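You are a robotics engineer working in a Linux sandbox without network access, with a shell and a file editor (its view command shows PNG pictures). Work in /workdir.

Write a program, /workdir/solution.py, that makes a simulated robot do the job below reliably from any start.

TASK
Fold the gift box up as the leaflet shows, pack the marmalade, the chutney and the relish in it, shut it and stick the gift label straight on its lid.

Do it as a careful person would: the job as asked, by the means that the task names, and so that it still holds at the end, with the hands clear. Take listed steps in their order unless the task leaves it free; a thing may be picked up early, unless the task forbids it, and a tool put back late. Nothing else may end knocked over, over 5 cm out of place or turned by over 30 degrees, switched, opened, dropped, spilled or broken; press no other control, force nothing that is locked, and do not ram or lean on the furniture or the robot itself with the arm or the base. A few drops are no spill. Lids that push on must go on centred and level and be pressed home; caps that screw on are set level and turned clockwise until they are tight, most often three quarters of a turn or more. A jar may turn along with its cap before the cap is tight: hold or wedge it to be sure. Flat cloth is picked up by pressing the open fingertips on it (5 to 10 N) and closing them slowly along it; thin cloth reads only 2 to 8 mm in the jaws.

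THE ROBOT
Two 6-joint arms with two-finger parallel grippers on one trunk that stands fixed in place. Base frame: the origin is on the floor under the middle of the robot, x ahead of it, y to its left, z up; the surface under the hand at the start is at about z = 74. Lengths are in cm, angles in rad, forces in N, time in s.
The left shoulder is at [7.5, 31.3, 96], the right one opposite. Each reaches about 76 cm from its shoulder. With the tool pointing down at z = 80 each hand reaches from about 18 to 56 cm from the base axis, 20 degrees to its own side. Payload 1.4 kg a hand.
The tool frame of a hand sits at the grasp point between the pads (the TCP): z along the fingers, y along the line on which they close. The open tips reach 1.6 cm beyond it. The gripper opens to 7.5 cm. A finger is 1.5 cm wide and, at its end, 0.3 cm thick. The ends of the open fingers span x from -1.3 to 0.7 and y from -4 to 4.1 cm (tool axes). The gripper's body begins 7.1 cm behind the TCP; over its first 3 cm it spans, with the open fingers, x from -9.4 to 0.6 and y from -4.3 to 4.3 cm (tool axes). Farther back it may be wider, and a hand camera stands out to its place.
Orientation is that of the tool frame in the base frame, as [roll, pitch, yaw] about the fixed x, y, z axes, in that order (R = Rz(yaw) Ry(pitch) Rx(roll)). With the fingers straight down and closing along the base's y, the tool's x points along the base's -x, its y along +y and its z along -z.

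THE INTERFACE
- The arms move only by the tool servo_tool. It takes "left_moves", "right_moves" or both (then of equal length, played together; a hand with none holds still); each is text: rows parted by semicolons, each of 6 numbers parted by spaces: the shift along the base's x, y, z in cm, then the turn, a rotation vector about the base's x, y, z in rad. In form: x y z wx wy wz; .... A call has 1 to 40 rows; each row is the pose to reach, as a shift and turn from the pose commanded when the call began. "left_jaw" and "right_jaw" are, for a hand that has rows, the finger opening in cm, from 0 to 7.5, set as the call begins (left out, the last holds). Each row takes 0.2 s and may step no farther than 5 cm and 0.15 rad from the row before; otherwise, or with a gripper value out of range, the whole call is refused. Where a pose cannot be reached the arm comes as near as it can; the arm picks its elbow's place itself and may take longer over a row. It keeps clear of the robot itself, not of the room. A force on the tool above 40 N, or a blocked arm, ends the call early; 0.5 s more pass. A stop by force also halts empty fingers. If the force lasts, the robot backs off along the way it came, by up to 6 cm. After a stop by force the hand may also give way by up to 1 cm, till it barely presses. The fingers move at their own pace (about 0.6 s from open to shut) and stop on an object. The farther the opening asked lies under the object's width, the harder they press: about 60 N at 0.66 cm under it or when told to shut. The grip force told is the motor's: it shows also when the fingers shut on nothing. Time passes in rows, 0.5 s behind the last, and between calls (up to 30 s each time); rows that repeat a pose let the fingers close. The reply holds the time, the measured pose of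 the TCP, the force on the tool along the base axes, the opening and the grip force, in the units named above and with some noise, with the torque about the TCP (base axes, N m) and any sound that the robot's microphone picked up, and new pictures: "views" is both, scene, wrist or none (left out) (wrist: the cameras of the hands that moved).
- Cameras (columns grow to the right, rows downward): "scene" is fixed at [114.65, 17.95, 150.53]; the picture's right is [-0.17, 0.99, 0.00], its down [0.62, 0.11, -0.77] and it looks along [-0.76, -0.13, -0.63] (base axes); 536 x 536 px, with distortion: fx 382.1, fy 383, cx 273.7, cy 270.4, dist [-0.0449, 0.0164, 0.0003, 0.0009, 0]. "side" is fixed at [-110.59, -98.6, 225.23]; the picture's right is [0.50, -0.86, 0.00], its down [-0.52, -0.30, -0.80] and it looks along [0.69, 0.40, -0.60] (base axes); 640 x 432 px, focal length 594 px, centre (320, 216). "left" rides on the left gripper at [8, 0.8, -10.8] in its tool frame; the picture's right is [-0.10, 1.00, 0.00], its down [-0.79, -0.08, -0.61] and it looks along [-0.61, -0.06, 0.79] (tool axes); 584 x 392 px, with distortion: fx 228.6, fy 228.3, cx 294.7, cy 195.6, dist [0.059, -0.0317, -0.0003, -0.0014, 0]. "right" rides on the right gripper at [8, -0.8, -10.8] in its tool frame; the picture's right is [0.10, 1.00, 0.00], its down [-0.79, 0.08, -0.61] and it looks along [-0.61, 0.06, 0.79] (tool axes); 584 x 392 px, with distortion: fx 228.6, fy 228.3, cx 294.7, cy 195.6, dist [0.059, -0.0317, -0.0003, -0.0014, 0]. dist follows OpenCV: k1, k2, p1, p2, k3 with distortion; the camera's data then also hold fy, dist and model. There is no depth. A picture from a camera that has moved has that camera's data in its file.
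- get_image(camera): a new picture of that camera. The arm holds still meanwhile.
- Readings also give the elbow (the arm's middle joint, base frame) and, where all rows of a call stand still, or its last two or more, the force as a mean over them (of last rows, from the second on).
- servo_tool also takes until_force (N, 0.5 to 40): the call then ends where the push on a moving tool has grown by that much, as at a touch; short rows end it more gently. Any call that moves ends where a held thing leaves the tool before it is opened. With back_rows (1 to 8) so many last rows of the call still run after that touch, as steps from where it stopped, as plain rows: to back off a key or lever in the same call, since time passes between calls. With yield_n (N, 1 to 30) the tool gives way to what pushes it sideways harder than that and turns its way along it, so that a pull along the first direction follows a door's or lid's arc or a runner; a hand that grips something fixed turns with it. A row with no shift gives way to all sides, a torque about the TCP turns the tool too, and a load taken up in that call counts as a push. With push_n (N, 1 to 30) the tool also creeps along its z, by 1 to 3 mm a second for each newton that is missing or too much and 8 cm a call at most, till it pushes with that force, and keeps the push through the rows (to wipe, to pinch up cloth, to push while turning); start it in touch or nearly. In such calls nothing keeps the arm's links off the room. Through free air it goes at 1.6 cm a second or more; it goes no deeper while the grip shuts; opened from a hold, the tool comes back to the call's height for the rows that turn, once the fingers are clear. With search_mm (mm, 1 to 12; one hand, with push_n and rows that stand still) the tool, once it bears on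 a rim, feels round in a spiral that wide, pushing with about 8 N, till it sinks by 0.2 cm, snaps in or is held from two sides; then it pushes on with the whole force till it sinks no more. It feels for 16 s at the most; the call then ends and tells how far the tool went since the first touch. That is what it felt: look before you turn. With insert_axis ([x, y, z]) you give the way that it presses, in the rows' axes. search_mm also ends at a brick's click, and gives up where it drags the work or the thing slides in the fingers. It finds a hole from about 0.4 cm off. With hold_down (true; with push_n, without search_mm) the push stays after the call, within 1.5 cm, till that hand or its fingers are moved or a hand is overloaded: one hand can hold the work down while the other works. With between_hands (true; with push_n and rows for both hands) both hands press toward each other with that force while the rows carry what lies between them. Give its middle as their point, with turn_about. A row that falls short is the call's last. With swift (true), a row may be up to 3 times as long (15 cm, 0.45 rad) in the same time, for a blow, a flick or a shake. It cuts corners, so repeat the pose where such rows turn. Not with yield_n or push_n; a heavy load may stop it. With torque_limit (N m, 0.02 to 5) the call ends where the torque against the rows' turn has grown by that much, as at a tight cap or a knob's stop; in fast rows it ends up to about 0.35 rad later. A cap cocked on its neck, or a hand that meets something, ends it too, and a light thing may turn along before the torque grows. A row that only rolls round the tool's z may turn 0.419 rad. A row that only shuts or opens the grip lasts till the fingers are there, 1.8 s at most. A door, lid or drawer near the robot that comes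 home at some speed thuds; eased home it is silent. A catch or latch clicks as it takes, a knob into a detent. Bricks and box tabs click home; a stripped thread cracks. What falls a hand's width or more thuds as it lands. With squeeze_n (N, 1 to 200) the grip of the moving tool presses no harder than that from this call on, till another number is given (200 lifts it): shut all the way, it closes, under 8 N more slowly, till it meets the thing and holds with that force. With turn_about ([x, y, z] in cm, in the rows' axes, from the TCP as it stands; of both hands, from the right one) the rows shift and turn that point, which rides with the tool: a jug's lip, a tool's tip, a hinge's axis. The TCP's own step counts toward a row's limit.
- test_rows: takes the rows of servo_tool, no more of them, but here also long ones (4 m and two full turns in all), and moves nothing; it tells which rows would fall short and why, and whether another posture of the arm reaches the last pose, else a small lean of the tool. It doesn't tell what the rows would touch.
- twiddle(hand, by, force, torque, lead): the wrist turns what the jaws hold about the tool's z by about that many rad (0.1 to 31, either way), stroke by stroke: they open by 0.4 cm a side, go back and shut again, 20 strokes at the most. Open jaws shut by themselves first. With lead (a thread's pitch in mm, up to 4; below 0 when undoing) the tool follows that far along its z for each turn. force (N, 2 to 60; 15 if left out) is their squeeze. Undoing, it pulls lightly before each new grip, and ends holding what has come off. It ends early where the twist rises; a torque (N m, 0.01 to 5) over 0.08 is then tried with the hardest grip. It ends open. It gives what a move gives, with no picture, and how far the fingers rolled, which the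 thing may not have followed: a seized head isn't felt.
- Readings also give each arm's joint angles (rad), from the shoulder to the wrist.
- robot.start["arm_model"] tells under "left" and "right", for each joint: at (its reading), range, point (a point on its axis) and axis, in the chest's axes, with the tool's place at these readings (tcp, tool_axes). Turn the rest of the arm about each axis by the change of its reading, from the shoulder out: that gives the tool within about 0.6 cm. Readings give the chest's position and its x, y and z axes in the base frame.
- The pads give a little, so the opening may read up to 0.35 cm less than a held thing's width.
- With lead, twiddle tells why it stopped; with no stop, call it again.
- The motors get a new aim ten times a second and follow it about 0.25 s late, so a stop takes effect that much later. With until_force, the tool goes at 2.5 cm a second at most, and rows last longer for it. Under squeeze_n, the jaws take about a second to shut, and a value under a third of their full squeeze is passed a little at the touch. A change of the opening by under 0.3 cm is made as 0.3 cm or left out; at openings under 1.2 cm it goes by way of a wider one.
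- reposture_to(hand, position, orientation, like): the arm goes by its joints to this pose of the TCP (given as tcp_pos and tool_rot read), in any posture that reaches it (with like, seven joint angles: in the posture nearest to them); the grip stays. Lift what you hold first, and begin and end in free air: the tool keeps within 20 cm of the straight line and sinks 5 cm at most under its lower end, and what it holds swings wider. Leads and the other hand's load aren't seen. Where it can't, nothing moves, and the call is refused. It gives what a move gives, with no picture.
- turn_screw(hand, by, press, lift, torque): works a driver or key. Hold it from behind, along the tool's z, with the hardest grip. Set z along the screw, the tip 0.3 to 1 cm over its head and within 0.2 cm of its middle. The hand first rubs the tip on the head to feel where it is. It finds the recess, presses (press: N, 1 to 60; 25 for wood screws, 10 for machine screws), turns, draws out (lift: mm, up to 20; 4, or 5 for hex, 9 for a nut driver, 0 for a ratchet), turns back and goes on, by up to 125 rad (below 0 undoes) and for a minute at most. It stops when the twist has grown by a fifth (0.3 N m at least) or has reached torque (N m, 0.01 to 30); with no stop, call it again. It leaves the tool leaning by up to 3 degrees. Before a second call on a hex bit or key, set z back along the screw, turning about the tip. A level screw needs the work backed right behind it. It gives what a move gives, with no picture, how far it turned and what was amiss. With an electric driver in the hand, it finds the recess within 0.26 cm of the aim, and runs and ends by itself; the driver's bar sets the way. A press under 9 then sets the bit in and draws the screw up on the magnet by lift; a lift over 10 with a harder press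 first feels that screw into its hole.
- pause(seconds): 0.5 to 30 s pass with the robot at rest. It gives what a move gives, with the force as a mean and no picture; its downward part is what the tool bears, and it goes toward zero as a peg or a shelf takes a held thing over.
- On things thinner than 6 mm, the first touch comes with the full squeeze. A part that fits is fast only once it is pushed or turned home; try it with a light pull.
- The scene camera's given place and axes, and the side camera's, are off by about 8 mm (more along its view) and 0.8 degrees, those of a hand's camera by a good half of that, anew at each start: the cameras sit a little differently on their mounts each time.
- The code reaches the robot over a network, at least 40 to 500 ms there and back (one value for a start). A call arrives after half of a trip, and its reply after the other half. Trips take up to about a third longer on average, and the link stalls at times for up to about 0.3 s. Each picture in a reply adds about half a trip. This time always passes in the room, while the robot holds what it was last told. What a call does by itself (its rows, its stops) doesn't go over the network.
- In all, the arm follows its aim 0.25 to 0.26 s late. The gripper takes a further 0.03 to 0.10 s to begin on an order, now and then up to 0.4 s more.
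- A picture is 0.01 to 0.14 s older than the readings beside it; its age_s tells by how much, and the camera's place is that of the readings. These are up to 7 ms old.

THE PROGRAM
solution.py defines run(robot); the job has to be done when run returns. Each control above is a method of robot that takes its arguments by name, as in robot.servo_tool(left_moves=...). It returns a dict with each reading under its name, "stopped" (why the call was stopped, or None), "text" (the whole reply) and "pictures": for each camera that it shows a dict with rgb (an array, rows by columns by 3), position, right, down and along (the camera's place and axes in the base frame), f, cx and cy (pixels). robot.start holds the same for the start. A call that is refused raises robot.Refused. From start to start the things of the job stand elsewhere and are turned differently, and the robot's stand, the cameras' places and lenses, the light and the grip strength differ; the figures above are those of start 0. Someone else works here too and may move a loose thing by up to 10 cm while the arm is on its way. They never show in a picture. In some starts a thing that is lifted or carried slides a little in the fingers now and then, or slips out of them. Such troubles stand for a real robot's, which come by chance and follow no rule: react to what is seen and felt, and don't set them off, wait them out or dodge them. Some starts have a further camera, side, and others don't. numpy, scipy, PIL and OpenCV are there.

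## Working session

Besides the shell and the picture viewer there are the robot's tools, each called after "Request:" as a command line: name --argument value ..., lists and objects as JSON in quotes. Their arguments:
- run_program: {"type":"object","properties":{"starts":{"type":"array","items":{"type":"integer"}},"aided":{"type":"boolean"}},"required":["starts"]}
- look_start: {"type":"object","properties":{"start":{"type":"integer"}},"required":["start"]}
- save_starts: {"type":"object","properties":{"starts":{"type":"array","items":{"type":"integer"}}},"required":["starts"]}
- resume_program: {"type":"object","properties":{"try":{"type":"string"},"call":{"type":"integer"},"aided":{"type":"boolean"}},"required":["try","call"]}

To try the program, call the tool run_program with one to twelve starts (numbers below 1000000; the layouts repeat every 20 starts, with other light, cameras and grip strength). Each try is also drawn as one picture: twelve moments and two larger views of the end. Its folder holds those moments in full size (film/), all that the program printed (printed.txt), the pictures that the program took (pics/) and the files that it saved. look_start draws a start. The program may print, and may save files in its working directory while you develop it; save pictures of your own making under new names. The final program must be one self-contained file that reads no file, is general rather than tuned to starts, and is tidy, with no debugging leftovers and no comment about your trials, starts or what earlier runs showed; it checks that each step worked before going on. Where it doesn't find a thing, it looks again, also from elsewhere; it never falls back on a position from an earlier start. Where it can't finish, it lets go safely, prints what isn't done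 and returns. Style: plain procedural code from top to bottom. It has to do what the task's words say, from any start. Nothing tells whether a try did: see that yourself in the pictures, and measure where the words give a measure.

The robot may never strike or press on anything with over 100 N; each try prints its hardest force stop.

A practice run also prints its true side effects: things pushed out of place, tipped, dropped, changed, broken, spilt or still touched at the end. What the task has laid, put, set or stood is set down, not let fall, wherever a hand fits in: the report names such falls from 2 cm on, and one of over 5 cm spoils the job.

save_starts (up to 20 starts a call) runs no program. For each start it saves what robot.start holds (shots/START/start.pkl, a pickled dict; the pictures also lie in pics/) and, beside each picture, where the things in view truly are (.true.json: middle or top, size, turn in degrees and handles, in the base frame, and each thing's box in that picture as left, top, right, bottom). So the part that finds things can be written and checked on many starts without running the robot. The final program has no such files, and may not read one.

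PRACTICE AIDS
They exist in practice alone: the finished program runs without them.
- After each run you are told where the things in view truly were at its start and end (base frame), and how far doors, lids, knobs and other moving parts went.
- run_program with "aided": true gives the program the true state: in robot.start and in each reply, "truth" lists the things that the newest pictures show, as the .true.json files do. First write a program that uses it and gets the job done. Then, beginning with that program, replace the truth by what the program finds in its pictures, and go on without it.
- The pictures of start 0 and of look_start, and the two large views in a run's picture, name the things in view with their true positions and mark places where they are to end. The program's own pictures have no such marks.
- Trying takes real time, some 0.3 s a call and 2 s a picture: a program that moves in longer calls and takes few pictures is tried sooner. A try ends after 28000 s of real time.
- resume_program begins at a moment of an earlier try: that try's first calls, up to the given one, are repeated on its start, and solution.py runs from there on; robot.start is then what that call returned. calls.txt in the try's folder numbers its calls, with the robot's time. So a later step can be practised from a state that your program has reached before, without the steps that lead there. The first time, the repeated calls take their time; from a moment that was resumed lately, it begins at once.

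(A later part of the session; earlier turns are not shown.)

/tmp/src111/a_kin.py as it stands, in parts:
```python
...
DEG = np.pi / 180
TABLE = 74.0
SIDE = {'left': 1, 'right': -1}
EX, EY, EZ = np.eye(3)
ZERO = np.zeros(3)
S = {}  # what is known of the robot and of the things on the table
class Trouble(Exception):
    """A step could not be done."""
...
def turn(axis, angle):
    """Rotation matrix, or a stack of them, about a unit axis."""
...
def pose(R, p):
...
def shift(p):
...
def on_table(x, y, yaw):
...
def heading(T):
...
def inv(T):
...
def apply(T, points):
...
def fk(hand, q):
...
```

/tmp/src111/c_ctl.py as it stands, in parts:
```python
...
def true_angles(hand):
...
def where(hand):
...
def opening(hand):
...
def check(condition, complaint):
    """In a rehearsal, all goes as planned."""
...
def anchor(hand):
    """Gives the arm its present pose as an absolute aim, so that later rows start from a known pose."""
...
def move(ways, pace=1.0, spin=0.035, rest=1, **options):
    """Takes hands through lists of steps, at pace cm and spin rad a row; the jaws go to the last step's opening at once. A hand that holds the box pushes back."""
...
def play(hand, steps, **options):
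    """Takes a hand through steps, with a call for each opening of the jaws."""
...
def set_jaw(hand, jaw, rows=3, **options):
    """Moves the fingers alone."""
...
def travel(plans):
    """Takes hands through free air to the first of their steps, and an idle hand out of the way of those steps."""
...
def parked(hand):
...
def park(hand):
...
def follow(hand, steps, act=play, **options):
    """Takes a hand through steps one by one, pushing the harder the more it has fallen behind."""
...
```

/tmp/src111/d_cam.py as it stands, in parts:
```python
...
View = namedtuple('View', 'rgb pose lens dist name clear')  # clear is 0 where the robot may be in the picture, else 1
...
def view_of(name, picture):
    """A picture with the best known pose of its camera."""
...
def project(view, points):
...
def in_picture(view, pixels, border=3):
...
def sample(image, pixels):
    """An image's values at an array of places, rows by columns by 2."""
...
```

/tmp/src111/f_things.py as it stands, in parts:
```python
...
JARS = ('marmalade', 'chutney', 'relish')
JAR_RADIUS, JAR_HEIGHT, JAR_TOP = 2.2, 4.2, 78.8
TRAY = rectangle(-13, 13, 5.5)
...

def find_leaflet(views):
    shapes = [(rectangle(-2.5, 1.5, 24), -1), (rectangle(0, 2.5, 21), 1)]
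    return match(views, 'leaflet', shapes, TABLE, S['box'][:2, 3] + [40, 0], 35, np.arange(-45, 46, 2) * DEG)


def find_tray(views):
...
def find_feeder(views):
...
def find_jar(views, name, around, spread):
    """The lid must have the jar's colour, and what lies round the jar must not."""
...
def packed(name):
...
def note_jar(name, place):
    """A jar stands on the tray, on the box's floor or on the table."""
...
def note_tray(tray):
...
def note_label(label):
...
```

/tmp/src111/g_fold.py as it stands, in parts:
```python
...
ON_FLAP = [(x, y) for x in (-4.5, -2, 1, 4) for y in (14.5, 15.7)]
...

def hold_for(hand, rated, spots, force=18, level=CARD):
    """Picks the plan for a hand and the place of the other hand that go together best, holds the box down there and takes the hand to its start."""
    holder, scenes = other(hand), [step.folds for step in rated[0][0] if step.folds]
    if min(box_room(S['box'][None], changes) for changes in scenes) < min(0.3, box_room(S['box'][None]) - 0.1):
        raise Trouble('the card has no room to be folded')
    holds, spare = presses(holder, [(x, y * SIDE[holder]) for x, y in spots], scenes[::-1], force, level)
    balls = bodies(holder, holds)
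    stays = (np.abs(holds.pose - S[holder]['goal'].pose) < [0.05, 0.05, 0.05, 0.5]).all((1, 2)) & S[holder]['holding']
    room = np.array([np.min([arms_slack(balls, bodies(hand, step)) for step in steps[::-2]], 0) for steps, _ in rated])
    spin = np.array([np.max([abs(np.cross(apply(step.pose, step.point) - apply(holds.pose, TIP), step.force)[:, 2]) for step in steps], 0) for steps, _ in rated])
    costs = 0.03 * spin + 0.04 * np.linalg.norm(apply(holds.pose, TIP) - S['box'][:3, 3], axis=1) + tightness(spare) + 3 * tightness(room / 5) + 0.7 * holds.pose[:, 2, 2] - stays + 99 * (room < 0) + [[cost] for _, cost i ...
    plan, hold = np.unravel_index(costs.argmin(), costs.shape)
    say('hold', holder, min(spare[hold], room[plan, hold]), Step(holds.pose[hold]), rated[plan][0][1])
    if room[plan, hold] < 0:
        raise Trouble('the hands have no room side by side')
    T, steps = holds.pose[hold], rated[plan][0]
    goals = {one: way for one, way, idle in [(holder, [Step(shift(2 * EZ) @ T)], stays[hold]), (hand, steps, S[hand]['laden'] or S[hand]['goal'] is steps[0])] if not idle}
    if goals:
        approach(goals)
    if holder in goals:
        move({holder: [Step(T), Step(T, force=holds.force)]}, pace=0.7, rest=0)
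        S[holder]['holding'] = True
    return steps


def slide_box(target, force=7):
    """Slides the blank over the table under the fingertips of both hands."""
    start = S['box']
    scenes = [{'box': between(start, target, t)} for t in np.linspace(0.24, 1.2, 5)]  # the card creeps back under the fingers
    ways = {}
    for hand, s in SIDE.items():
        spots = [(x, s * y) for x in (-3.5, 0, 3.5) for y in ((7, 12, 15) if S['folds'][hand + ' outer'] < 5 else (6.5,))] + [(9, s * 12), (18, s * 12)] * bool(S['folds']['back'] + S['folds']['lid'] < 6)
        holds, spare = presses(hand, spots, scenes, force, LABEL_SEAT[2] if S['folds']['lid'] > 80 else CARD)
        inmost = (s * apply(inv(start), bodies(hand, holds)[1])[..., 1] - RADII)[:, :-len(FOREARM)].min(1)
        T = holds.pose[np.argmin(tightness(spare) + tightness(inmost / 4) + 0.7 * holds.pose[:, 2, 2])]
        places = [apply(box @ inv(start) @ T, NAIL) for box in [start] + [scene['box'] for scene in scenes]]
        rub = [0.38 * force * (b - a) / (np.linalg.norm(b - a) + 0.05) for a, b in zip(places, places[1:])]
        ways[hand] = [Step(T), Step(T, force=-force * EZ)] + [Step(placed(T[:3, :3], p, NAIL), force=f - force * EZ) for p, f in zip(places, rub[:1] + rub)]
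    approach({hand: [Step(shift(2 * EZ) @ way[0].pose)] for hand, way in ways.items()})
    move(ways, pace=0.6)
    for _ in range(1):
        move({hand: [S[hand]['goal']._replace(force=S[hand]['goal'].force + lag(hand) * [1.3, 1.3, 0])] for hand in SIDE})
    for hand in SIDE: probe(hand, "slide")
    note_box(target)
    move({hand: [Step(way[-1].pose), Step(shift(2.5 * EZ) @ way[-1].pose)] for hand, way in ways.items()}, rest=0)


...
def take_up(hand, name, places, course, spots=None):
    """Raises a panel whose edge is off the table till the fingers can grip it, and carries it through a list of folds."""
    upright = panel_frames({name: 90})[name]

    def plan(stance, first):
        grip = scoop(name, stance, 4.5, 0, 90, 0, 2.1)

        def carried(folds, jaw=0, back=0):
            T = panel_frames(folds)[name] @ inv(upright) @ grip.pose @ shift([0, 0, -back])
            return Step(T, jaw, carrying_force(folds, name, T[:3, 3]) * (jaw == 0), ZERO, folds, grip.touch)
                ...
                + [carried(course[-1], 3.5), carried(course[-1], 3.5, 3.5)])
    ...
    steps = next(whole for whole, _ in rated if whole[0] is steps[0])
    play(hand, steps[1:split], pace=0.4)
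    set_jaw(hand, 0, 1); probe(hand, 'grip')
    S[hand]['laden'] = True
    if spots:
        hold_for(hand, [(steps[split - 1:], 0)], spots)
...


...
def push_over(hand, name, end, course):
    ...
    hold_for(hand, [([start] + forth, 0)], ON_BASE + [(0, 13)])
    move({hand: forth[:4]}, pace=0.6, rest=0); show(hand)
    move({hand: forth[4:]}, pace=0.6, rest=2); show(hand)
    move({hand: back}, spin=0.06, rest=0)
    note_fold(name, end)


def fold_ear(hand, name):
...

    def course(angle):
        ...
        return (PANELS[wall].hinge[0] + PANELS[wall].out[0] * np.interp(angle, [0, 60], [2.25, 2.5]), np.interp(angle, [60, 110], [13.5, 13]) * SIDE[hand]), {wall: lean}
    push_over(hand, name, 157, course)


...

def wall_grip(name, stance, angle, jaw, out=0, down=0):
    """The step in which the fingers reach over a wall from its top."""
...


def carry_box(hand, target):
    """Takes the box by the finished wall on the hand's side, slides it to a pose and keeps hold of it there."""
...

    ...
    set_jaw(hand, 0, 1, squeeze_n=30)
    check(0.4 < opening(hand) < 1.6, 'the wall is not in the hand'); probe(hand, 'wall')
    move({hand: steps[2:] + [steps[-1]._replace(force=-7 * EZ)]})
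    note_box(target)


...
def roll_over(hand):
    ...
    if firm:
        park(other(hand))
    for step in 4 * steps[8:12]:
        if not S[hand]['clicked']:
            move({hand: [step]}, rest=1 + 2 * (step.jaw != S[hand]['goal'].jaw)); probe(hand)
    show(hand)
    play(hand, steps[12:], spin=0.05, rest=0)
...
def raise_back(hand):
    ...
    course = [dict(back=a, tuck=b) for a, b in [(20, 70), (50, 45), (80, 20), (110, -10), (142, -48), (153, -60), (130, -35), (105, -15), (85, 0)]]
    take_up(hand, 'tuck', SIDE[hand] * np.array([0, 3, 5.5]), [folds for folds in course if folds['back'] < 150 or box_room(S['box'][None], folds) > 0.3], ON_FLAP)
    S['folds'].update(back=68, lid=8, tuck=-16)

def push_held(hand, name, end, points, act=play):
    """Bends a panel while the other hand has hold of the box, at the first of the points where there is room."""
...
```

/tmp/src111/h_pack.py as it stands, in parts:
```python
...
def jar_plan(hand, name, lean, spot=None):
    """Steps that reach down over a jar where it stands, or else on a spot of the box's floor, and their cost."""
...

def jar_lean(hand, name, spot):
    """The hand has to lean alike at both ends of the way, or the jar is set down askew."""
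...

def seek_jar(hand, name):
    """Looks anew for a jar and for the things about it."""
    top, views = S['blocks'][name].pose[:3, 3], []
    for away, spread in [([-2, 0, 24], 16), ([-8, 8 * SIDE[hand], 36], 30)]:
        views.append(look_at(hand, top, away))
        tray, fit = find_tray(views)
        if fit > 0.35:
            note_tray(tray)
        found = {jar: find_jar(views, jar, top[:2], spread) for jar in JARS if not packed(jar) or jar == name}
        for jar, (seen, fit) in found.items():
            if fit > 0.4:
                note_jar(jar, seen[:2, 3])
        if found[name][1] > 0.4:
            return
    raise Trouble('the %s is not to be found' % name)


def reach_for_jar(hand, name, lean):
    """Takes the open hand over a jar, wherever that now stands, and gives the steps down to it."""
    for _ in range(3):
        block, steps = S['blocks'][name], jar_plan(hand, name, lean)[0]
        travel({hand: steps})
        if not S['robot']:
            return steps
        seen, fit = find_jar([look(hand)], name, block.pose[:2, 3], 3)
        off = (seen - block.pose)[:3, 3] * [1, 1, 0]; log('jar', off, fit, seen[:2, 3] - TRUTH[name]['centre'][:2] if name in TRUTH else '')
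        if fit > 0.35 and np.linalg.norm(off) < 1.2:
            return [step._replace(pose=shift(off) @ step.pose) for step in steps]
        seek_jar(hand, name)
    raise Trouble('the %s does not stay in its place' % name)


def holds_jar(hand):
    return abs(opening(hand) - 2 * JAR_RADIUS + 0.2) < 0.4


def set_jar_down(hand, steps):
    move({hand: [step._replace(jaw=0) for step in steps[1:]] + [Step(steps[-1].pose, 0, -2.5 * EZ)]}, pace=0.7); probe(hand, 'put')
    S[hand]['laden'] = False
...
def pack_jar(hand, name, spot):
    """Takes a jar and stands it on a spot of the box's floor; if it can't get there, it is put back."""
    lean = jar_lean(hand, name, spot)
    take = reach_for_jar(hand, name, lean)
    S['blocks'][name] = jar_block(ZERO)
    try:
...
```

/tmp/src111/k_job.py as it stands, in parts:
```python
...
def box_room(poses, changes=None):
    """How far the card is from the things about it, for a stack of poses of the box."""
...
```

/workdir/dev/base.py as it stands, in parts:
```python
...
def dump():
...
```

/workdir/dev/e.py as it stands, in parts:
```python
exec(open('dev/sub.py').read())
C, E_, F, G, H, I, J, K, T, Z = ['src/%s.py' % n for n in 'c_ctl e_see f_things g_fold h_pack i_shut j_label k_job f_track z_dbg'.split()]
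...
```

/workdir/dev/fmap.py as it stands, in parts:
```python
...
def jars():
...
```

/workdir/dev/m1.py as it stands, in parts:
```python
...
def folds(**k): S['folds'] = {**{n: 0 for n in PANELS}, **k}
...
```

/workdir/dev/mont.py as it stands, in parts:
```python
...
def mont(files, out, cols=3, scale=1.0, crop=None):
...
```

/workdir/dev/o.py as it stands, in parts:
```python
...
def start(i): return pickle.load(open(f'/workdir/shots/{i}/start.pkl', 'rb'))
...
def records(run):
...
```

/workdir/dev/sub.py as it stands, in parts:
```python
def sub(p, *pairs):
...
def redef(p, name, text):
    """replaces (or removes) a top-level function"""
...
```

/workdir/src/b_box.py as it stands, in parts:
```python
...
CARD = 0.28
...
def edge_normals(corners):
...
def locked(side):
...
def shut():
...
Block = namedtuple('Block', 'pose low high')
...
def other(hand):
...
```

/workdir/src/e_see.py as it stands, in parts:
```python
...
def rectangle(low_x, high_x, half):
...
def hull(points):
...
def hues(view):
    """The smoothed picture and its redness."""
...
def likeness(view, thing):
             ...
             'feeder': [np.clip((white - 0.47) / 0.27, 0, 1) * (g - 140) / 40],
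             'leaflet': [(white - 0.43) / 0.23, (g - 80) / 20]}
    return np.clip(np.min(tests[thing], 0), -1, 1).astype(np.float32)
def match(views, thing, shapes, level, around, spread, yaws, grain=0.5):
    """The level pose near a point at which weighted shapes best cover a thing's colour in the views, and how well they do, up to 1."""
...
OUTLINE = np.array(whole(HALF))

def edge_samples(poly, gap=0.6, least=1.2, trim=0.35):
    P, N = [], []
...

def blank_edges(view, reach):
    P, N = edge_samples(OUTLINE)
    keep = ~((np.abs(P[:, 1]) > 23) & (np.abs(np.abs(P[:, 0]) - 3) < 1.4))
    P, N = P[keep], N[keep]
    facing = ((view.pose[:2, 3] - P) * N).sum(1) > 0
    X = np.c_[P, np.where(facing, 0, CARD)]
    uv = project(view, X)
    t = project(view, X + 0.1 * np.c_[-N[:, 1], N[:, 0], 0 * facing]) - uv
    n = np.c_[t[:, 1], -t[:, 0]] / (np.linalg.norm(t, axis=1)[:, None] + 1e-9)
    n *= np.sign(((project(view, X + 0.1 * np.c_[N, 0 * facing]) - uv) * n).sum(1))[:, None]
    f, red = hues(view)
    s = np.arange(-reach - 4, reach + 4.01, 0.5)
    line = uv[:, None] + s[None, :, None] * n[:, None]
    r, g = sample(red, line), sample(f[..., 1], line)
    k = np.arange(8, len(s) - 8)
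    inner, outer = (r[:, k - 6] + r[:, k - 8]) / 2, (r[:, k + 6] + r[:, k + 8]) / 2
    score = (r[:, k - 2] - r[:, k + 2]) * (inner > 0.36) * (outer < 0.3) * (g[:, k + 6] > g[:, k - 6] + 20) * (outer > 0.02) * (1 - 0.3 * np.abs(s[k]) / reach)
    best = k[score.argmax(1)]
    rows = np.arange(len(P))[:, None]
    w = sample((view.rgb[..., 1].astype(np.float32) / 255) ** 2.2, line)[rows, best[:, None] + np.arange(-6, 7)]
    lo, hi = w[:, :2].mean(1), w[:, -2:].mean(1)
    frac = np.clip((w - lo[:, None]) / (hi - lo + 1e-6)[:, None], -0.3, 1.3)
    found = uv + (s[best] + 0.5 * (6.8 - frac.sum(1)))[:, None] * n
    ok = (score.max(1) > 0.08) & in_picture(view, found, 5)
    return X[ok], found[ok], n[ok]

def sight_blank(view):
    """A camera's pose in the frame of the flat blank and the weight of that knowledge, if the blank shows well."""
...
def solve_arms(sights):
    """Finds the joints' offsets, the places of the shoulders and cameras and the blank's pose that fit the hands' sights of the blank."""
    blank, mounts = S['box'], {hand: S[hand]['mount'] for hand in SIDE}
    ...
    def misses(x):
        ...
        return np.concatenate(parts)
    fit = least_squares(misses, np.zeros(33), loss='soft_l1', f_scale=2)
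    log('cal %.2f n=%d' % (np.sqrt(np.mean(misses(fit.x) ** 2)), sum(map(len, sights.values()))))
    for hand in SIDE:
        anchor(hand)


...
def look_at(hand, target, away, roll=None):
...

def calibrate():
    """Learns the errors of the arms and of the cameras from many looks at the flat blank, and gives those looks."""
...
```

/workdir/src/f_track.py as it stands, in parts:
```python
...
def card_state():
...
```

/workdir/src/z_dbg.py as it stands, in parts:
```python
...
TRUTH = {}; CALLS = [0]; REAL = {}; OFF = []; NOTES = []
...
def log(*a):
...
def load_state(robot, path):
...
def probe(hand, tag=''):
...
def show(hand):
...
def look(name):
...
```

```bash
cd /workdir && cat > /tmp/l5.py <<'E'
exec(open('dev/o.py').read())
import os
def cal_views(d):
    R=records(d); c=min(int(os.path.basename(f)[1:-4]) for f in glob.glob('runs/%s/c*.pkl'%d)); load_state(None,'%s/c%d'%(d,c))
    for h in SIDE: S[h]['base']=S[h]['stand']
    T={}
    for r in R[::-1]: T.update(r['truth'])
    S['box']=next(r['box'] for r in R if r['note'])
    return [r['view']._replace(pose=fk(n,r['q'][n]+S[n]['offset'])@S[n]['mount'] if n in SIDE else S['cameras'][n]) for r in R if not r['note'] for n in [r['view'].name] if n in SIDE or n in S['cameras']],T
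if __name__=='__main__':
  ims=[]
  for d in ('111_start39','108_start17','108_start3'):
    vs,T=cal_views(d); L=S['blocks']['leaflet'].pose; print(d,L[:3,3],heading(L)/DEG,T.get('gift box leaflet'))
    for k in (2,9,13): ims.append(cv2.resize(vs[k].rgb,(440,296),interpolation=cv2.INTER_AREA))
  mont(ims,'v/a.png',3,1)
E
cp /tmp/l5.py dev/cv.py; python3 /tmp/l5.py
```

```text
111_start39 [ 70.8 -36.9  74. ] 12.999999999999998 {'name': 'gift box leaflet', 'centre': [73.3, 3.8, 87.3], 'size': [42.0, 19.3, 26.5], 'yaw': -81.0, 'tilt': 0, 'foot_top_z': [74.0, 100.5], 'call': 166}
108_start17 [ 70.85 -50.73  74.  ] -35.0 None
108_start3 [65.93 -6.44 74.  ] 12.999999999999998 {'name': 'gift box leaflet', 'centre': [74.4, -4.2, 87.3], 'size': [42.0, 19.3, 26.5], 'yaw': -76.0, 'tilt': 0, 'foot_top_z': [74.0, 100.5], 'call': 108}
```

View /workdir/v/a.png

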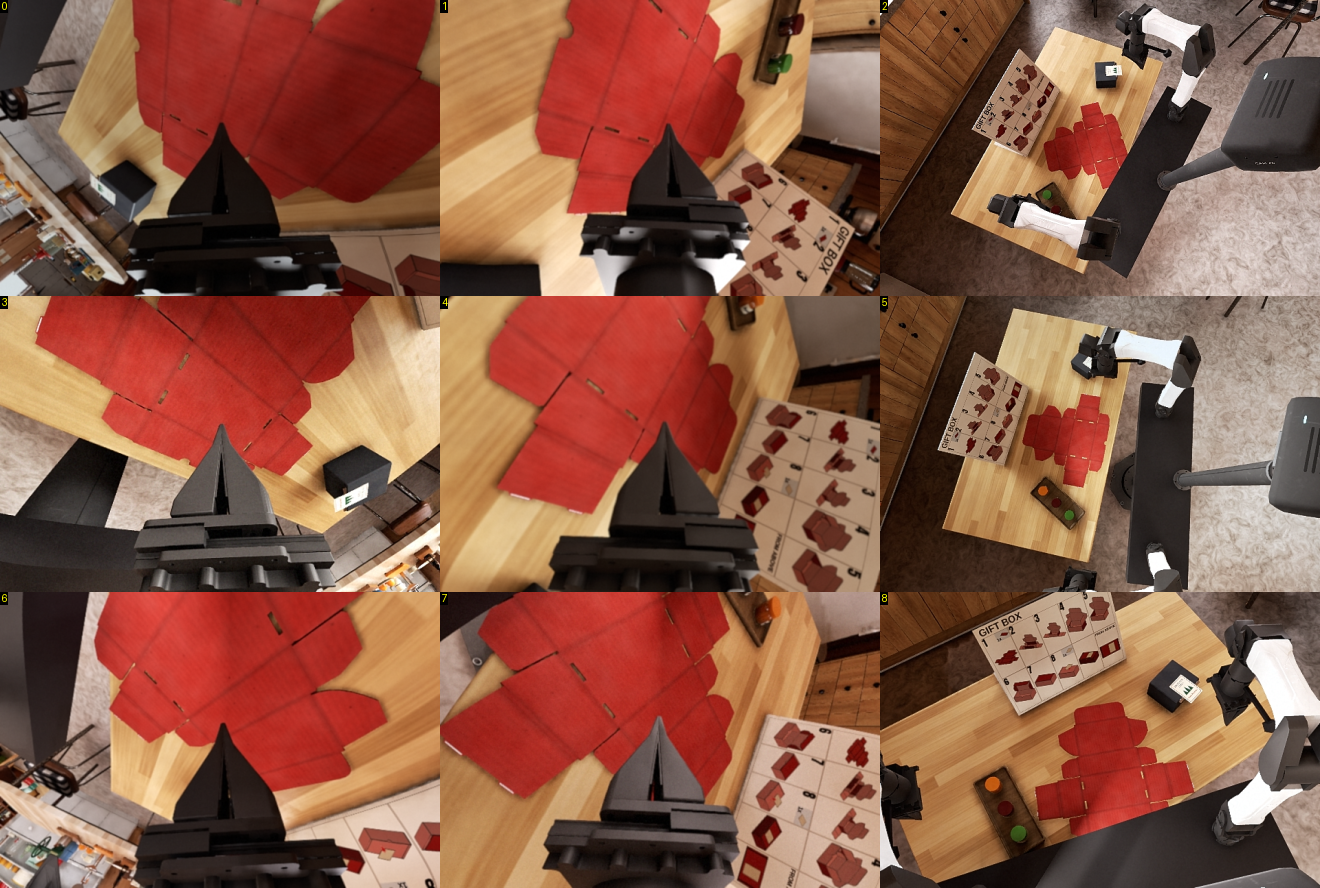

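```bash
cd /workdir && cat > /tmp/l6.py <<'E'
exec(open('dev/cv.py').read().split('if __name')[0])
CV={}
for d in sorted(glob.glob('runs/111_*')+glob.glob('runs/108_*')):
    d=os.path.basename(d); vs,T=cal_views(d); k=int(d.split('start')[1])
    if k<20:
        for f in glob.glob('shots/%d/pics/*.true.json'%k):
            J=json.load(open(f)); J=J if isinstance(J,list) else J['things']
            for t in J: T.setdefault(t['name'],t)
    CV[d]=([tuple(v) for v in vs],T,S['box'])
    out=[]
    if 'gift box leaflet' in T:
        t=T['gift box leaflet']; L=on_table(*t['centre'][:2],(t['yaw']+90)*DEG)@shift([-9.2,0,0])
        for x in (-1.5,1):
            P=apply(L,np.c_[np.full(20,x),np.linspace(-19,19,20),np.zeros(20)]); C=[]
            for v in vs[:12]:
                uv=project(v,P); ok=in_picture(v,uv)&(sample(v.clear,uv[None])[0]>.9); C+=list(sample(v.rgb,uv[None])[0][ok])
            out.append(np.median(C,0).astype(int))
    P=np.array(T['marmalade']['centre'])*[1,1,0]+[0,0,JAR_TOP]; C=[sample(v.rgb,uv[None,None])[0,0] for v in vs for uv in [project(v,P)] if in_picture(v,uv) and sample(v.clear,uv[None,None])[0,0]>.9]
    print(d[:3],k,*out,'marm',len(C),*[c.astype(int) for c in sorted(C,key=lambda c:c[2])[::max(1,len(C)-1)]])
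pickle.dump(CV,open('/tmp/cv.pkl','wb'))
E
OMP_NUM_THREADS=1 python3 /tmp/l6.py
```

```text
108 0 [173 115  65] [211 181 161] marm 3 [248 134  48] [255 206 156]
108 10 marm 6 [178  84  14] [194 103  32]
108 12 marm 4 [181  76  10] [199  87  22]
108 15 [176 129  81] [204 183 166] marm 7 [183  89  15] [212 109  31]
108 17 marm 4 [176  75   8] [184  92  26]
108 19 [120  79  43] [153 131 111] marm 2 [178  88  29] [181 101  48]
108 3 [159 100  56] [194 160 136] marm 6 [193  91  18] [210 115  51]
108 5 marm 4 [199 114  27] [239 199 165]
108 6 marm 6 [186  85  13] [237 136  46]
108 7 [153 108  69] [182 164 151] marm 4 [189  86  16] [203 126  52]
108 8 marm 3 [199  97  19] [193 133  85]
108 9 marm 7 [233 172  70] [255 253 202]
111 20 [150 110  71] [194 188 181] marm 3 [194 101  21] [225 161 109]
111 21 [124  87  58] [140 116 106] marm 4 [159  75  13] [201 106  35]
111 22 [157 109  67] [193 169 150] marm 6 [239 148  41] [232 168  83]
111 23 [177 123  70] [206 186 161] marm 7 [222 118  28] [222 155  70]
111 24 [145 103  70] [178 156 146] marm 3 [203  96  17] [254 142  54]
111 25 [154 105  63] [182 159 141] marm 4 [203 117  38] [255 234 201]
111 27 [169 121  69] [214 198 180] marm 4 [190  87  15] [180 104  43]
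111 30 [170 121  73] [203 185 169] marm 5 [205 114  28] [229 156  77]
111 31 [167 105  60] [206 177 158] marm 4 [216 114  43] [248 185 146]
111 33 [212 161 101] [249 242 230] marm 5 [198  91  15] [240 139  50]
111 34 [154 118  75] [172 162 148] marm 3 [209 123  42] [208 148  86]
111 39 [110  68  36] [139 109  87] marm 3 [181  84  17] [200 103  37]
```

```bash
cd /workdir && cat > /tmp/l7.py <<'E'
exec(open('dev/o.py').read())
CV=pickle.load(open('/tmp/cv.pkl','rb'))
def lk(view,thing):
    rgb,red=hues(view); r,g,b=np.moveaxis(rgb,-1,0); pale=(b+10)/(g+10)
    return np.clip(np.minimum((pale-0.76)/0.07,(g-70)/20),-1,1).astype(np.float32)
old=s.likeness; s.likeness=lk
for d,(vs,T,B) in CV.items():
    vs=[View(*v) for v in vs]; S['box']=B; out=[]
    shapes = [(rectangle(-2.5, 2, 27), -1), (rectangle(0, 2, 21), 1)]
    L,f=match(vs,'leaflet',shapes,TABLE,B[:2,3]+[40,0],35,np.arange(-45,46,3)*DEG)
    f2=max(match(vs,'leaflet',shapes,TABLE,L[:2,3]+o,14,np.arange(-45,46,3)*DEG)[1] for o in ([20,0],[5,40],[5,-40]))
    print(d,apply(inv(B),L[:3,3])[:2].round(),round(heading(inv(B)@L)/DEG),'%.2f %.2f'%(f,f2),apply(inv(L),T['gift box leaflet']['centre'])[:2].round(1) if 'gift box leaflet' in T else '')
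s.likeness=old
for k,cs in ((27,(468,472,476)),(33,(549,)),(34,(607,632))):
    R=records('111_start%d'%k); t=next(r['truth']['jar tray'] for r in R if 'jar tray' in r['truth'])
    for r in R:
        if r['call'] in cs: T,f=find_tray([r['view']]); print(k,T[:2,3]-t['centre'][:2],(heading(T)/DEG-t['yaw']+45)%90-45,f)
E
OMP_NUM_THREADS=1 python3 /tmp/l7.py
```

```text
108_start0 [ 34. -10.] -24 0.66 0.42 [ 9.6 -4.3]
108_start10 [ 32. -18.] -12 0.69 0.45 
108_start12 [32. 17.] 35 0.85 0.49 
108_start15 [ 30. -20.] -15 0.80 0.43 [9.3 0.5]
108_start17 [35.  6.] -7 0.53 0.39 
108_start19 [ 27. -18.] -37 0.76 0.43 [ 9.4 -1.3]
108_start3 [37.  6.] 22 0.79 0.47 [ 9.2 -0.2]
108_start5 [ 34. -13.] -15 0.82 0.44 
108_start6 [33.  0.] 17 0.70 0.41 
108_start7 [35.  8.] 11 0.73 0.40 [ 9.5 -0.5]
108_start8 [33. -9.] -14 0.73 0.48 
108_start9 [ 31. -11.] -17 0.79 0.42 
111_start20 [ 34. -10.] -24 0.66 0.41 [ 9.6 -4.3]
111_start21 [35. -2.] -18 0.55 0.38 [ 9.3 -3.8]
111_start22 [ 28. -18.] -24 0.74 0.41 [ 9.5 -1.1]
111_start23 [37.  7.] 23 0.69 0.44 [ 9.  -0.7]
111_start24 [33. 14.] 32 0.57 0.46 [ 9.6 -0.7]
111_start25 [ 34. -13.] -15 0.74 0.44 [ 9.4 -1.2]
111_start27 [35.  7.] 11 0.87 0.45 [9.4 0.5]
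111_start30 [ 33. -10.] -12 0.61 0.41 [ 9.5 -8.4]
111_start31 [34.  6.] 8 0.78 0.45 [9.5 0.1]
111_start33 [31. 15.] 8 0.76 0.41 [ 9.3 -1.4]
111_start34 [34.  2.] -9 0.87 0.45 [ 9.2 -0.2]
111_start39 [ 29. -15.] -37 0.61 0.39 [ 9.3 -5.3]
27 [ 0.6 -0.2] 1.0 0.6017829
27 [ 0.6 -0.2] 1.0 0.7259969
27 [0.6 0.3] 1.0 0.70754874
33 [ 0.3 -0.2] -1.0 0.74437195
34 [0.4 0.7] -3.0 0.5517648
34 [-0.1  0.2] -3.0 0.6033577
```

```bash
cd /workdir && cat > /tmp/l8.py <<'E'
exec(open('dev/o.py').read())
CV=pickle.load(open('/tmp/cv.pkl','rb'))
for mix,th,excl in eval(sys.argv[1]):
  def lk(view,thing):
    rgb,red=hues(view); r,g,b=np.moveaxis(rgb,-1,0); pale=(b+10)/(g+10)
    table = np.median(np.r_[pale[(red > 0.03) & (red < 0.15) & (g > 130)], 0.7])
    if mix<0: return np.clip(np.minimum((pale-th+mix*np.log((g+10)/170))/0.07,(g-60)/20),-1,1).astype(np.float32)
    return np.clip(np.minimum((pale-th-mix*(table-.75))/0.07,(g-70)/20),-1,1).astype(np.float32)
  s.likeness=lk; E=[];F=[]
  for d,(vs,T,B) in CV.items():
    vs=[View(*v) for v in vs if not excl or v[1][0,3]<70]
    shapes = [(rectangle(-2.5, 2, 27), -1), (rectangle(0, 2, 21), 1)]
    L,f=match(vs,'leaflet',shapes,TABLE,B[:2,3]+[36,0],25,np.arange(-45,46,3)*DEG); F.append(f)
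    if 'gift box leaflet' in T: E.append(apply(inv(L),T['gift box leaflet']['centre'])[:2]-[9.3,0])
  print(mix,th,excl,np.sort(F)[[0,1,2,12]],np.abs(E)[:,0].max().round(1),np.sort(np.abs(E)[:,1])[-5:].round(1))
E
export OMP_NUM_THREADS=1; python3 /tmp/l8.py "[(0,.76,1),(.5,.79,1),(0,.8,1)]" > /tmp/a & python3 /tmp/l8.py "[(-.15,.8,1),(-.25,.8,1),(-.15,.8,0)]"; wait; cat /tmp/a
```

```text
-0.15 0.8 1 [0.47 0.59 0.64 0.78] 0.6 [0.8 1.3 1.3 1.8 6.8]
-0.25 0.8 1 [0.27 0.56 0.62 0.73] 0.8 [0.8 0.8 1.1 1.2 3.3]
-0.15 0.8 0 [0.47 0.59 0.64 0.77] 0.6 [0.7 0.8 1.3 1.8 6.8]
0 0.76 1 [0.53 0.55 0.57 0.75] 0.3 [3.8 3.9 4.3 5.3 8.4]
0.5 0.79 1 [0.44 0.47 0.64 0.72] 0.4 [1.4 1.8 3.9 5.3 5.8]
0 0.8 1 [0.41 0.48 0.65 0.76] 0.3 [1.  2.7 3.9 5.3 7.4]
```

```bash
cd /workdir && cat dev/dry.py dev/world.py && cat dev/map.py
```

```text
# kinematic dry run of the whole job on layouts
import sys; sys.path.insert(0, '/workdir')
exec(open('dev/o.py').read()); exec(open('dev/world.py').read())
import time
def setup(i):
    vs = start_views(i); B, blocks, L = world(i); S['box'] = B
    find_things([v._replace(pose=B @ g[0]) for v in vs for g in [sight_blank(v)] if g]); S['robot'] = None; S.pop('stuck', 0); NOTES.clear(); survey()
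_w = s.work
def w(jobs):
    _w(jobs)
    for n in NAMES[1:]: S['folds'][n] = np.float64(S['folds'][n])
    for n in PANELS: S['most'][n] = max(S['most'][n], S['folds'][n])
    if not any(map(locked, SIDE)):
        for n, a in (('front', 63), ('back', 52)):
            if S['folds'][n] > a: S['folds'][n] = (S['folds'][n] + a) / 2
    if len(NOTES) > 45: raise Trouble('loop')
s.work = w
if __name__ == '__main__':
  for i in map(int, sys.argv[1:]):
    setup(i); t = time.time(); e = 'OK'
    try: main()
    except Trouble as x: e = 'FAIL %s / %s' % (x, S['why']); save_state('runs/dry%d' % i)
    print(i, e, '%.0fs' % (time.time() - t), ';'.join(' '.join(n.split())[4:].replace('c0.8 ', '') if n[:4] == 'move' else n if n[0] == 'T' else n.split()[0][:7].replace('pinch_u', 'p').replace('fold_ea', 'e').replace('pack_ja', 'j') + '.' + n.split()[1] for n in NOTES), flush=True)
import io, contextlib
with contextlib.redirect_stdout(io.StringIO()): from lay import layout
def world(i):
    t = layout(i); b = t['gift box']; l = t['gift label']; J = np.array([t[n]['centre'] for n in JARS])
    d = max(((a - c) for a in J for c in J), key=np.linalg.norm)
    L = pose(turn(EZ, (l['yaw'] + 90) * DEG), l['centre'])
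    blocks = {'feeder': Block(L, [-1.2, -6, -7.5], [9.8, 6, -0.4]), 'tray': Block(on_table(*J.mean(0)[:2], np.arctan2(d[1], d[0])), [-13, -5.5, 0], [13, 5.5, 1.3])}
    for n, p in zip(JARS, J): blocks[n] = jar_block([*p[:2], JAR_TOP])
    return on_table(*b['centre'][:2], (b['yaw'] + 90) * DEG), blocks, L
# python3 dev/map.py state 'job expr' [free]: which purpose fails where
import sys; sys.path.insert(0, '/workdir')
exec(open('dev/o.py').read())
load_state(None, sys.argv[1]); codes = {}
if len(sys.argv) > 3:
    for k in S['blocks']:
        if k not in JARS or not packed(k): S['blocks'][k] = S['blocks'][k]._replace(pose=shift([200, 0, 0]))
job = eval('lambda: ' + sys.argv[2]); ys = range(-18, 19, 6); yaws = (-24, -12, 0, 12, 24, 36)
print('  ', *['yaw%-4d' % a for a in yaws], ' y', *ys)
for x in eval(os.environ.get('XS', '30, 34, 38, 42, 46')):
    row = ''
    for a in yaws:
        for y in ys:
            T = on_table(x, y, a * DEG)
            row += '#' if box_room(T[None])[0] < .5 else '.' if rehearse(0.1, partial(note_box, T), survey, job) else codes.setdefault(S['why'], chr(97 + len(codes)))
        row += ' '
    print(x, row)
print(*['%s=%s;' % (v, k.replace('hand has no room to ', '')[4:]) for k, v in codes.items()])
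```

```bash
cd /workdir && cat > /tmp/e3.py <<'E'
exec(open('dev/sub.py').read())
p='src/e_see.py'
sub(p,"[(white - 0.43) / 0.23, (g - 80) / 20]","[(pale - 0.79 - 0.15 * np.log((g + 10) / 170)) / 0.07, (g - 60) / 20]")
redef(p,'edge_samples','''
def edge_samples(corners, gap=0.6, least=1.2, trim=0.35):
    """Points along the longer edges of an outline, and their outward normals."""
    points, normals = [], []
    for a, b, normal in zip(corners, np.roll(corners, -1, 0), edge_normals(corners)):
        length = np.linalg.norm(b - a)
        if length >= least:
            for along in np.linspace(trim, length - trim, max(2, int(length / gap))):
                points.append(a + along * (b - a) / length)
                normals.append(normal)
    return np.array(points), np.array(normals)
''')
redef(p,'blank_edges','''
def blank_edges(view, reach):
    """Points of the flat blank's outline, the pixels within reach where card turns to table there, and the ways across the edge."""
    points, normals = edge_samples(OUTLINE)
    on_tab = (np.abs(points[:, 1]) > 23) & (np.abs(np.abs(points[:, 0]) - 3) < 1.4)
    facing = ((view.pose[:2, 3] - points) * normals).sum(1) > 0
    points, normals = np.c_[points, np.where(facing, 0, CARD)], np.c_[normals, 0 * facing]
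    pixels = project(view, points)
    along = project(view, points + 0.1 * np.cross(EZ, normals)) - pixels
    ways = along[:, ::-1] * [1, -1] / (np.linalg.norm(along, axis=1, keepdims=True) + 1e-9)
    ways *= np.sign(((project(view, points + 0.1 * normals) - pixels) * ways).sum(1, keepdims=True))
    steps = np.arange(-reach - 4, reach + 4.01, 0.5)
    lines, k, (rgb, red) = pixels[:, None] + steps[:, None] * ways[:, None], np.arange(8, len(steps) - 8), hues(view)
    red, green = sample(red, lines), sample(rgb[..., 1], lines)
    within, beyond = (red[:, k - 6] + red[:, k - 8]) / 2, (red[:, k + 6] + red[:, k + 8]) / 2
    falls = (red[:, k - 2] - red[:, k + 2]) * (1 - 0.3 * np.abs(steps[k]) / reach)
    falls *= (within > 0.36) & (beyond < 0.3) & (beyond > 0.02) & (green[:, k + 6] > green[:, k - 6] + 20)
    best = k[falls.argmax(1)]
    light = np.take_along_axis(sample((view.rgb[..., 1].astype(np.float32) / 255) ** 2.2, lines), best[:, None] + np.arange(-6, 7), 1)
    card, table = light[:, :2].mean(1, keepdims=True), light[:, -2:].mean(1, keepdims=True)
    bare = np.clip((light - card) / (table - card + 1e-6), -0.3, 1.3).sum(1)
    found = pixels + (steps[best] + 0.5 * (6.8 - bare))[:, None] * ways
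    good = (falls.max(1) > 0.08) & in_picture(view, found, 5) & ~on_tab
    return points[good], found[good], ways[good]
''')
sub(p,"that fit the hands' sights of the blank.","that fit the hands' sights of the blank, and gives the misfit.",
"""    fit = least_squares(misses, np.zeros(33), loss='soft_l1', f_scale=2)
    log('cal %.2f n=%d' % (np.sqrt(np.mean(misses(fit.x) ** 2)), sum(map(len, sights.values()))))
    for hand in SIDE:
        anchor(hand)
""","""    misfit = np.sqrt(np.mean(misses(least_squares(misses, np.zeros(33), loss='soft_l1', f_scale=2).x) ** 2))
    log('cal %.2f n=%d' % (misfit, sum(map(len, sights.values()))))
    return misfit
""")
redef(p,'calibrate','''
def look_round_blank(higher):
    """Looks at the flat blank from many places; gives the views with their joint angles, and each hand's sights of the blank."""
    target, looks, sights = apply(S['box'], [4, 0, 0]), [], {hand: [] for hand in SIDE}
    for hand, s in SIDE.items():
        for x, y, z, roll in [(8, 24, 22, -1.6), (-6, 10, 32, -0.9), (6, 8, 28, 0), (-8, 16, 24, 0.6), (-4, 4, 30, 1.5), (4, 20, 28, 1.3)]:
            looks.append((look_at(hand, target, [x, s * y, z + higher], roll), true_angles(hand)))
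            if sight := sight_blank(looks[-1][0]):
                sights[hand].append((true_angles(hand), *sight))
        park(hand)
    return looks, sights


def calibrate_arms():
    """Finds the flat blank, learns the errors of the arms from looks at it, and gives those views."""
    views = [view_of(*item) for item in S['robot'].start['pictures'].items()]
    given = {hand: {key: S[hand][key] for key in ('offset', 'base', 'stand', 'mount')} for hand in SIDE}
    for higher in (0, 3, 6):
        S['box'], fit = match(views, 'card', [(OUTLINE, 1)], TABLE, (40, 0), 45, np.arange(-90, 91, 3) * DEG)
        S['blocks'] = {'things': Block(np.eye(4), [0, -99, 0], [99, 99, TABLE + 8]),
                       'leaflet': Block(np.eye(4), [max(S['box'][0, 3], 25) + 30, -99, 0], [199, 99, TABLE + 28])}
        travel({hand: [parked(hand)._replace(jaw=0)] for hand in SIDE})
        if fit > 0.35:
            looks, sights = look_round_blank(higher)
            good = min(map(len, sights.values())) > 2 and solve_arms(sights) < 2.5
            for hand in SIDE:
                S[hand].update({} if good else given[hand])
                anchor(hand)
            if good:
                return [view._replace(pose=fk(view.name, q + S[view.name]['offset']) @ S[view.name]['mount']) for view, q in looks]
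        views = [look(name) for name in [*SIDE, *S['cameras']]]
    raise Trouble('the flat box is not to be made out')


def calibrate_cameras():
    """Learns the poses of the fixed cameras from the flat blank and gives their views; one that doesn't see it is left out from now on."""
    views = [look(name) for name in S['cameras']]
    S['cameras'] = {view.name: S['box'] @ sight[0] for view in views if (sight := sight_blank(view))}
    return [view._replace(pose=S['cameras'][view.name]) for view in views if view.name in S['cameras']]
''')
p='src/f_things.py'
redef(p,'find_leaflet','''
def find_leaflet(views):
    shapes = [(rectangle(-2.5, 2, 27), -1), (rectangle(0, 2, 21), 1)]
    return match(views, 'leaflet', shapes, TABLE, S['box'][:2, 3] + [38, 0], 28, np.arange(-45, 46, 2) * DEG)
''')
redef(p,'find_things','''
def seek_jar(hand, name):
    """Looks from above for a jar, from farther off too if need be, and for the tray and the other jars."""
    top, views = S['blocks'][name].pose[:3, 3], []
    for away, spread in [([-2, 0, 23], 13), ([-8, 8 * SIDE[hand], 34], 25), ([2, -10 * SIDE[hand], 34], 35)]:
        views.append(look_at(hand, top, away))
        tray, fit = find_tray(views); log('tray', fit, (tray - S['blocks']['tray'].pose)[:2, 3])
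        if fit > 0.5:
            note_tray(tray)
        found = {jar: find_jar(views, jar, S['blocks'][jar].pose[:2, 3], spread) for jar in JARS if not packed(jar)}
        log('jars', *[(jar[0], seen[:2, 3] - TRUTH[jar]['centre'][:2] if jar in TRUTH else '', round(fit, 2)) for jar, (seen, fit) in found.items()])
        for jar, (seen, fit) in found.items():
            if fit > 0.5:
                note_jar(jar, seen[:2, 3])
        if found[name][1] > 0.5:
            return
    raise Trouble('the %s is not to be found' % name)


def find_things():
    """Finds the blank and what stands round it, with further looks over the table as long as something is in doubt."""
    views = calibrate_arms() + calibrate_cameras()
    for aside in (0, 35, 20):
        if aside:
            views += [look_at(hand, S['box'][:3, 3] + [12, s * aside, 0], [-10, 0, 36]) for hand, s in SIDE.items()]
        (leaflet, tray, label), fits = zip(find_leaflet(views), find_tray(views), find_feeder(views)); log('things', np.array(fits))
        if np.greater(fits, [0.45, 0.36, 0.55]).all():
            break
    check(fits[1] > 0.25 and fits[2] > 0.4, 'the jars or the label are not to be found')
    S.update(seen=card_state(), blocks={'leaflet': Block(leaflet @ pose(turn(EY, 26 * DEG), ZERO), [-0.5, -22, 0], [16, 22, 32])})
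    note_tray(tray)
    note_label(label)
    for name in JARS:
        note_jar(name, find_jar(views, name, tray[:2, 3], 12)[0][:2, 3])
    seek_jar('left' if tray[1, 3] > 0 else 'right', JARS[1])
    feet = [(S['box'], OUTLINE), (leaflet, rectangle(0, 10, 21)), (tray, TRAY), (label, rectangle(-1, 9.5, 5.8))]
    S['table'] = hull(np.concatenate([corners @ T[:2, :2].T + T[:2, 3] for T, corners in feet]))
''')
p='src/g_fold.py'
sub(p,"""    for _ in range(1):
        move({hand: [S[hand]['goal']._replace""","""    move({hand: [S[hand]['goal']._replace""",
"LABEL_SEAT[2] if S['folds']['lid'] > 80 else CARD","LABEL_SEAT[2] if shut() else CARD",
"rub = [0.38 * force *","rub = [(0.38 + 0.15 * shut()) * force *",
"""    play(hand, steps[1:split], pace=0.4)
    set_jaw(hand, 0, 1); probe(hand, 'grip')
    S[hand]['laden'] = True
""","""    move({hand: steps[1:split - 3]}, pace=0.4, rest=0)
    follow(hand, steps[split - 3:split] + steps[split - 1:split], pace=0.4)
    set_jaw(hand, 0, 1); probe(hand, 'grip')
    move({hand: [steps[split]._replace(force=ZERO)]}, rest=0)
    S[hand]['laden'] = True
""",
"""    move({hand: forth[:4]}, pace=0.6, rest=0); show(hand)
    move({hand: forth[4:]}, pace=0.6, rest=2); show(hand)
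""","""    move({hand: forth}, pace=0.6, rest=2); show(hand)
""",
"""    push_over(hand, name, 157, course)
""","""    if locked(other(hand)):
        carry_box(other(hand), S['box'])
        push_held(hand, name, 157, [course(90)[0]])
    else:
        push_over(hand, name, 157, course)
""",
"""    check(0.4 < opening(hand) < 1.6, 'the wall is not in the hand'); probe(hand, 'wall')
""","""    S[hand]['clicked'] = opening(hand) < 1.6; probe(hand, 'wall')
    check(0.4 < opening(hand) < 1.6, 'the wall is not in the hand')
""",
"""    for step in 4 * steps[8:12]:
        if not S[hand]['clicked']:
            move({hand: [step]}, rest=1 + 2 * (step.jaw != S[hand]['goal'].jaw)); probe(hand)
""","""    for _ in range(7):
        for step in steps[8:12]:
            move({hand: [step]}, rest=1 + 2 * (step.jaw != S[hand]['goal'].jaw)); probe(hand)
        if S[hand]['clicked']:
            break
""",
"""    take_up(hand, 'tuck', SIDE[hand] * np.array([0, 3, 5.5]), [folds for folds in course if folds['back'] < 150 or box_room(S['box'][None], folds) > 0.3], ON_FLAP)
""","""    course = [folds for folds in course if S['folds']['back'] < folds['back'] < 150 or folds['back'] > 150 and box_room(S['box'][None], folds) > 0.3]
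    take_up(hand, 'tuck', SIDE[hand] * np.array([0, 3, 5.5]), course, ON_FLAP)
""",
"def wall_grip(","""def pull_side_up(hand):
    \"\"\"Raises a side by a grip on its inner wall, when that has become too limp to lift it.\"\"\"
    take_up(hand, hand + ' inner', (-1, 0, 1), [{hand + ' outer': a, hand + ' inner': b} for a, b in [(20, 70), (50, 45), (80, 20), (94, 10), (70, 25), (50, 35)]])


def wall_grip(""",
"def hold_for(","""def cheapest(choices, *planners):
    \"\"\"The choice for which the best plans of all planners together cost least.\"\"\"
    costs = {}
    for choice in choices:
        with suppress(Trouble):
            costs[choice] = sum(planner(choice)[1] for planner in planners)
    return min(costs, key=costs.get, default=choices[0])


def hold_for(""")
p='src/h_pack.py'
for n in ('jar_lean','seek_jar','reach_for_jar'): redef(p,n,'')
sub(p,'''if it can't get there, it is put back."""
    lean = jar_lean(hand, name, spot)
    take = reach_for_jar(hand, name, lean)
''','''if it can't get there, it is put back. The hand leans alike at both ends of the way."""
    if S['robot']:
        seek_jar(hand, name)
    OFF.append(1)  # dbg
    lean = cheapest((0, 12, 24, 32, 38, 45), partial(jar_plan, hand, name), partial(jar_plan, hand, name, spot=spot))
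    OFF.pop()  # dbg
    take = jar_plan(hand, name, lean)[0]
    travel({hand: take})
''')
E
python3 /tmp/e3.py; ./lg 111 22 200 | awk '$1>=407 && $1<=410' ; grep -A3 "^409 \|^425 " runs/111_start22/calls.txt | head -3
```

```text
407 glance 0.52 [-0.14 0.12]
409 ## 824s TROUBLE the wall is not in the hand
409 823.8 s servo_tool
410 825.5 s servo_tool
411 826.9 s servo_tool
```

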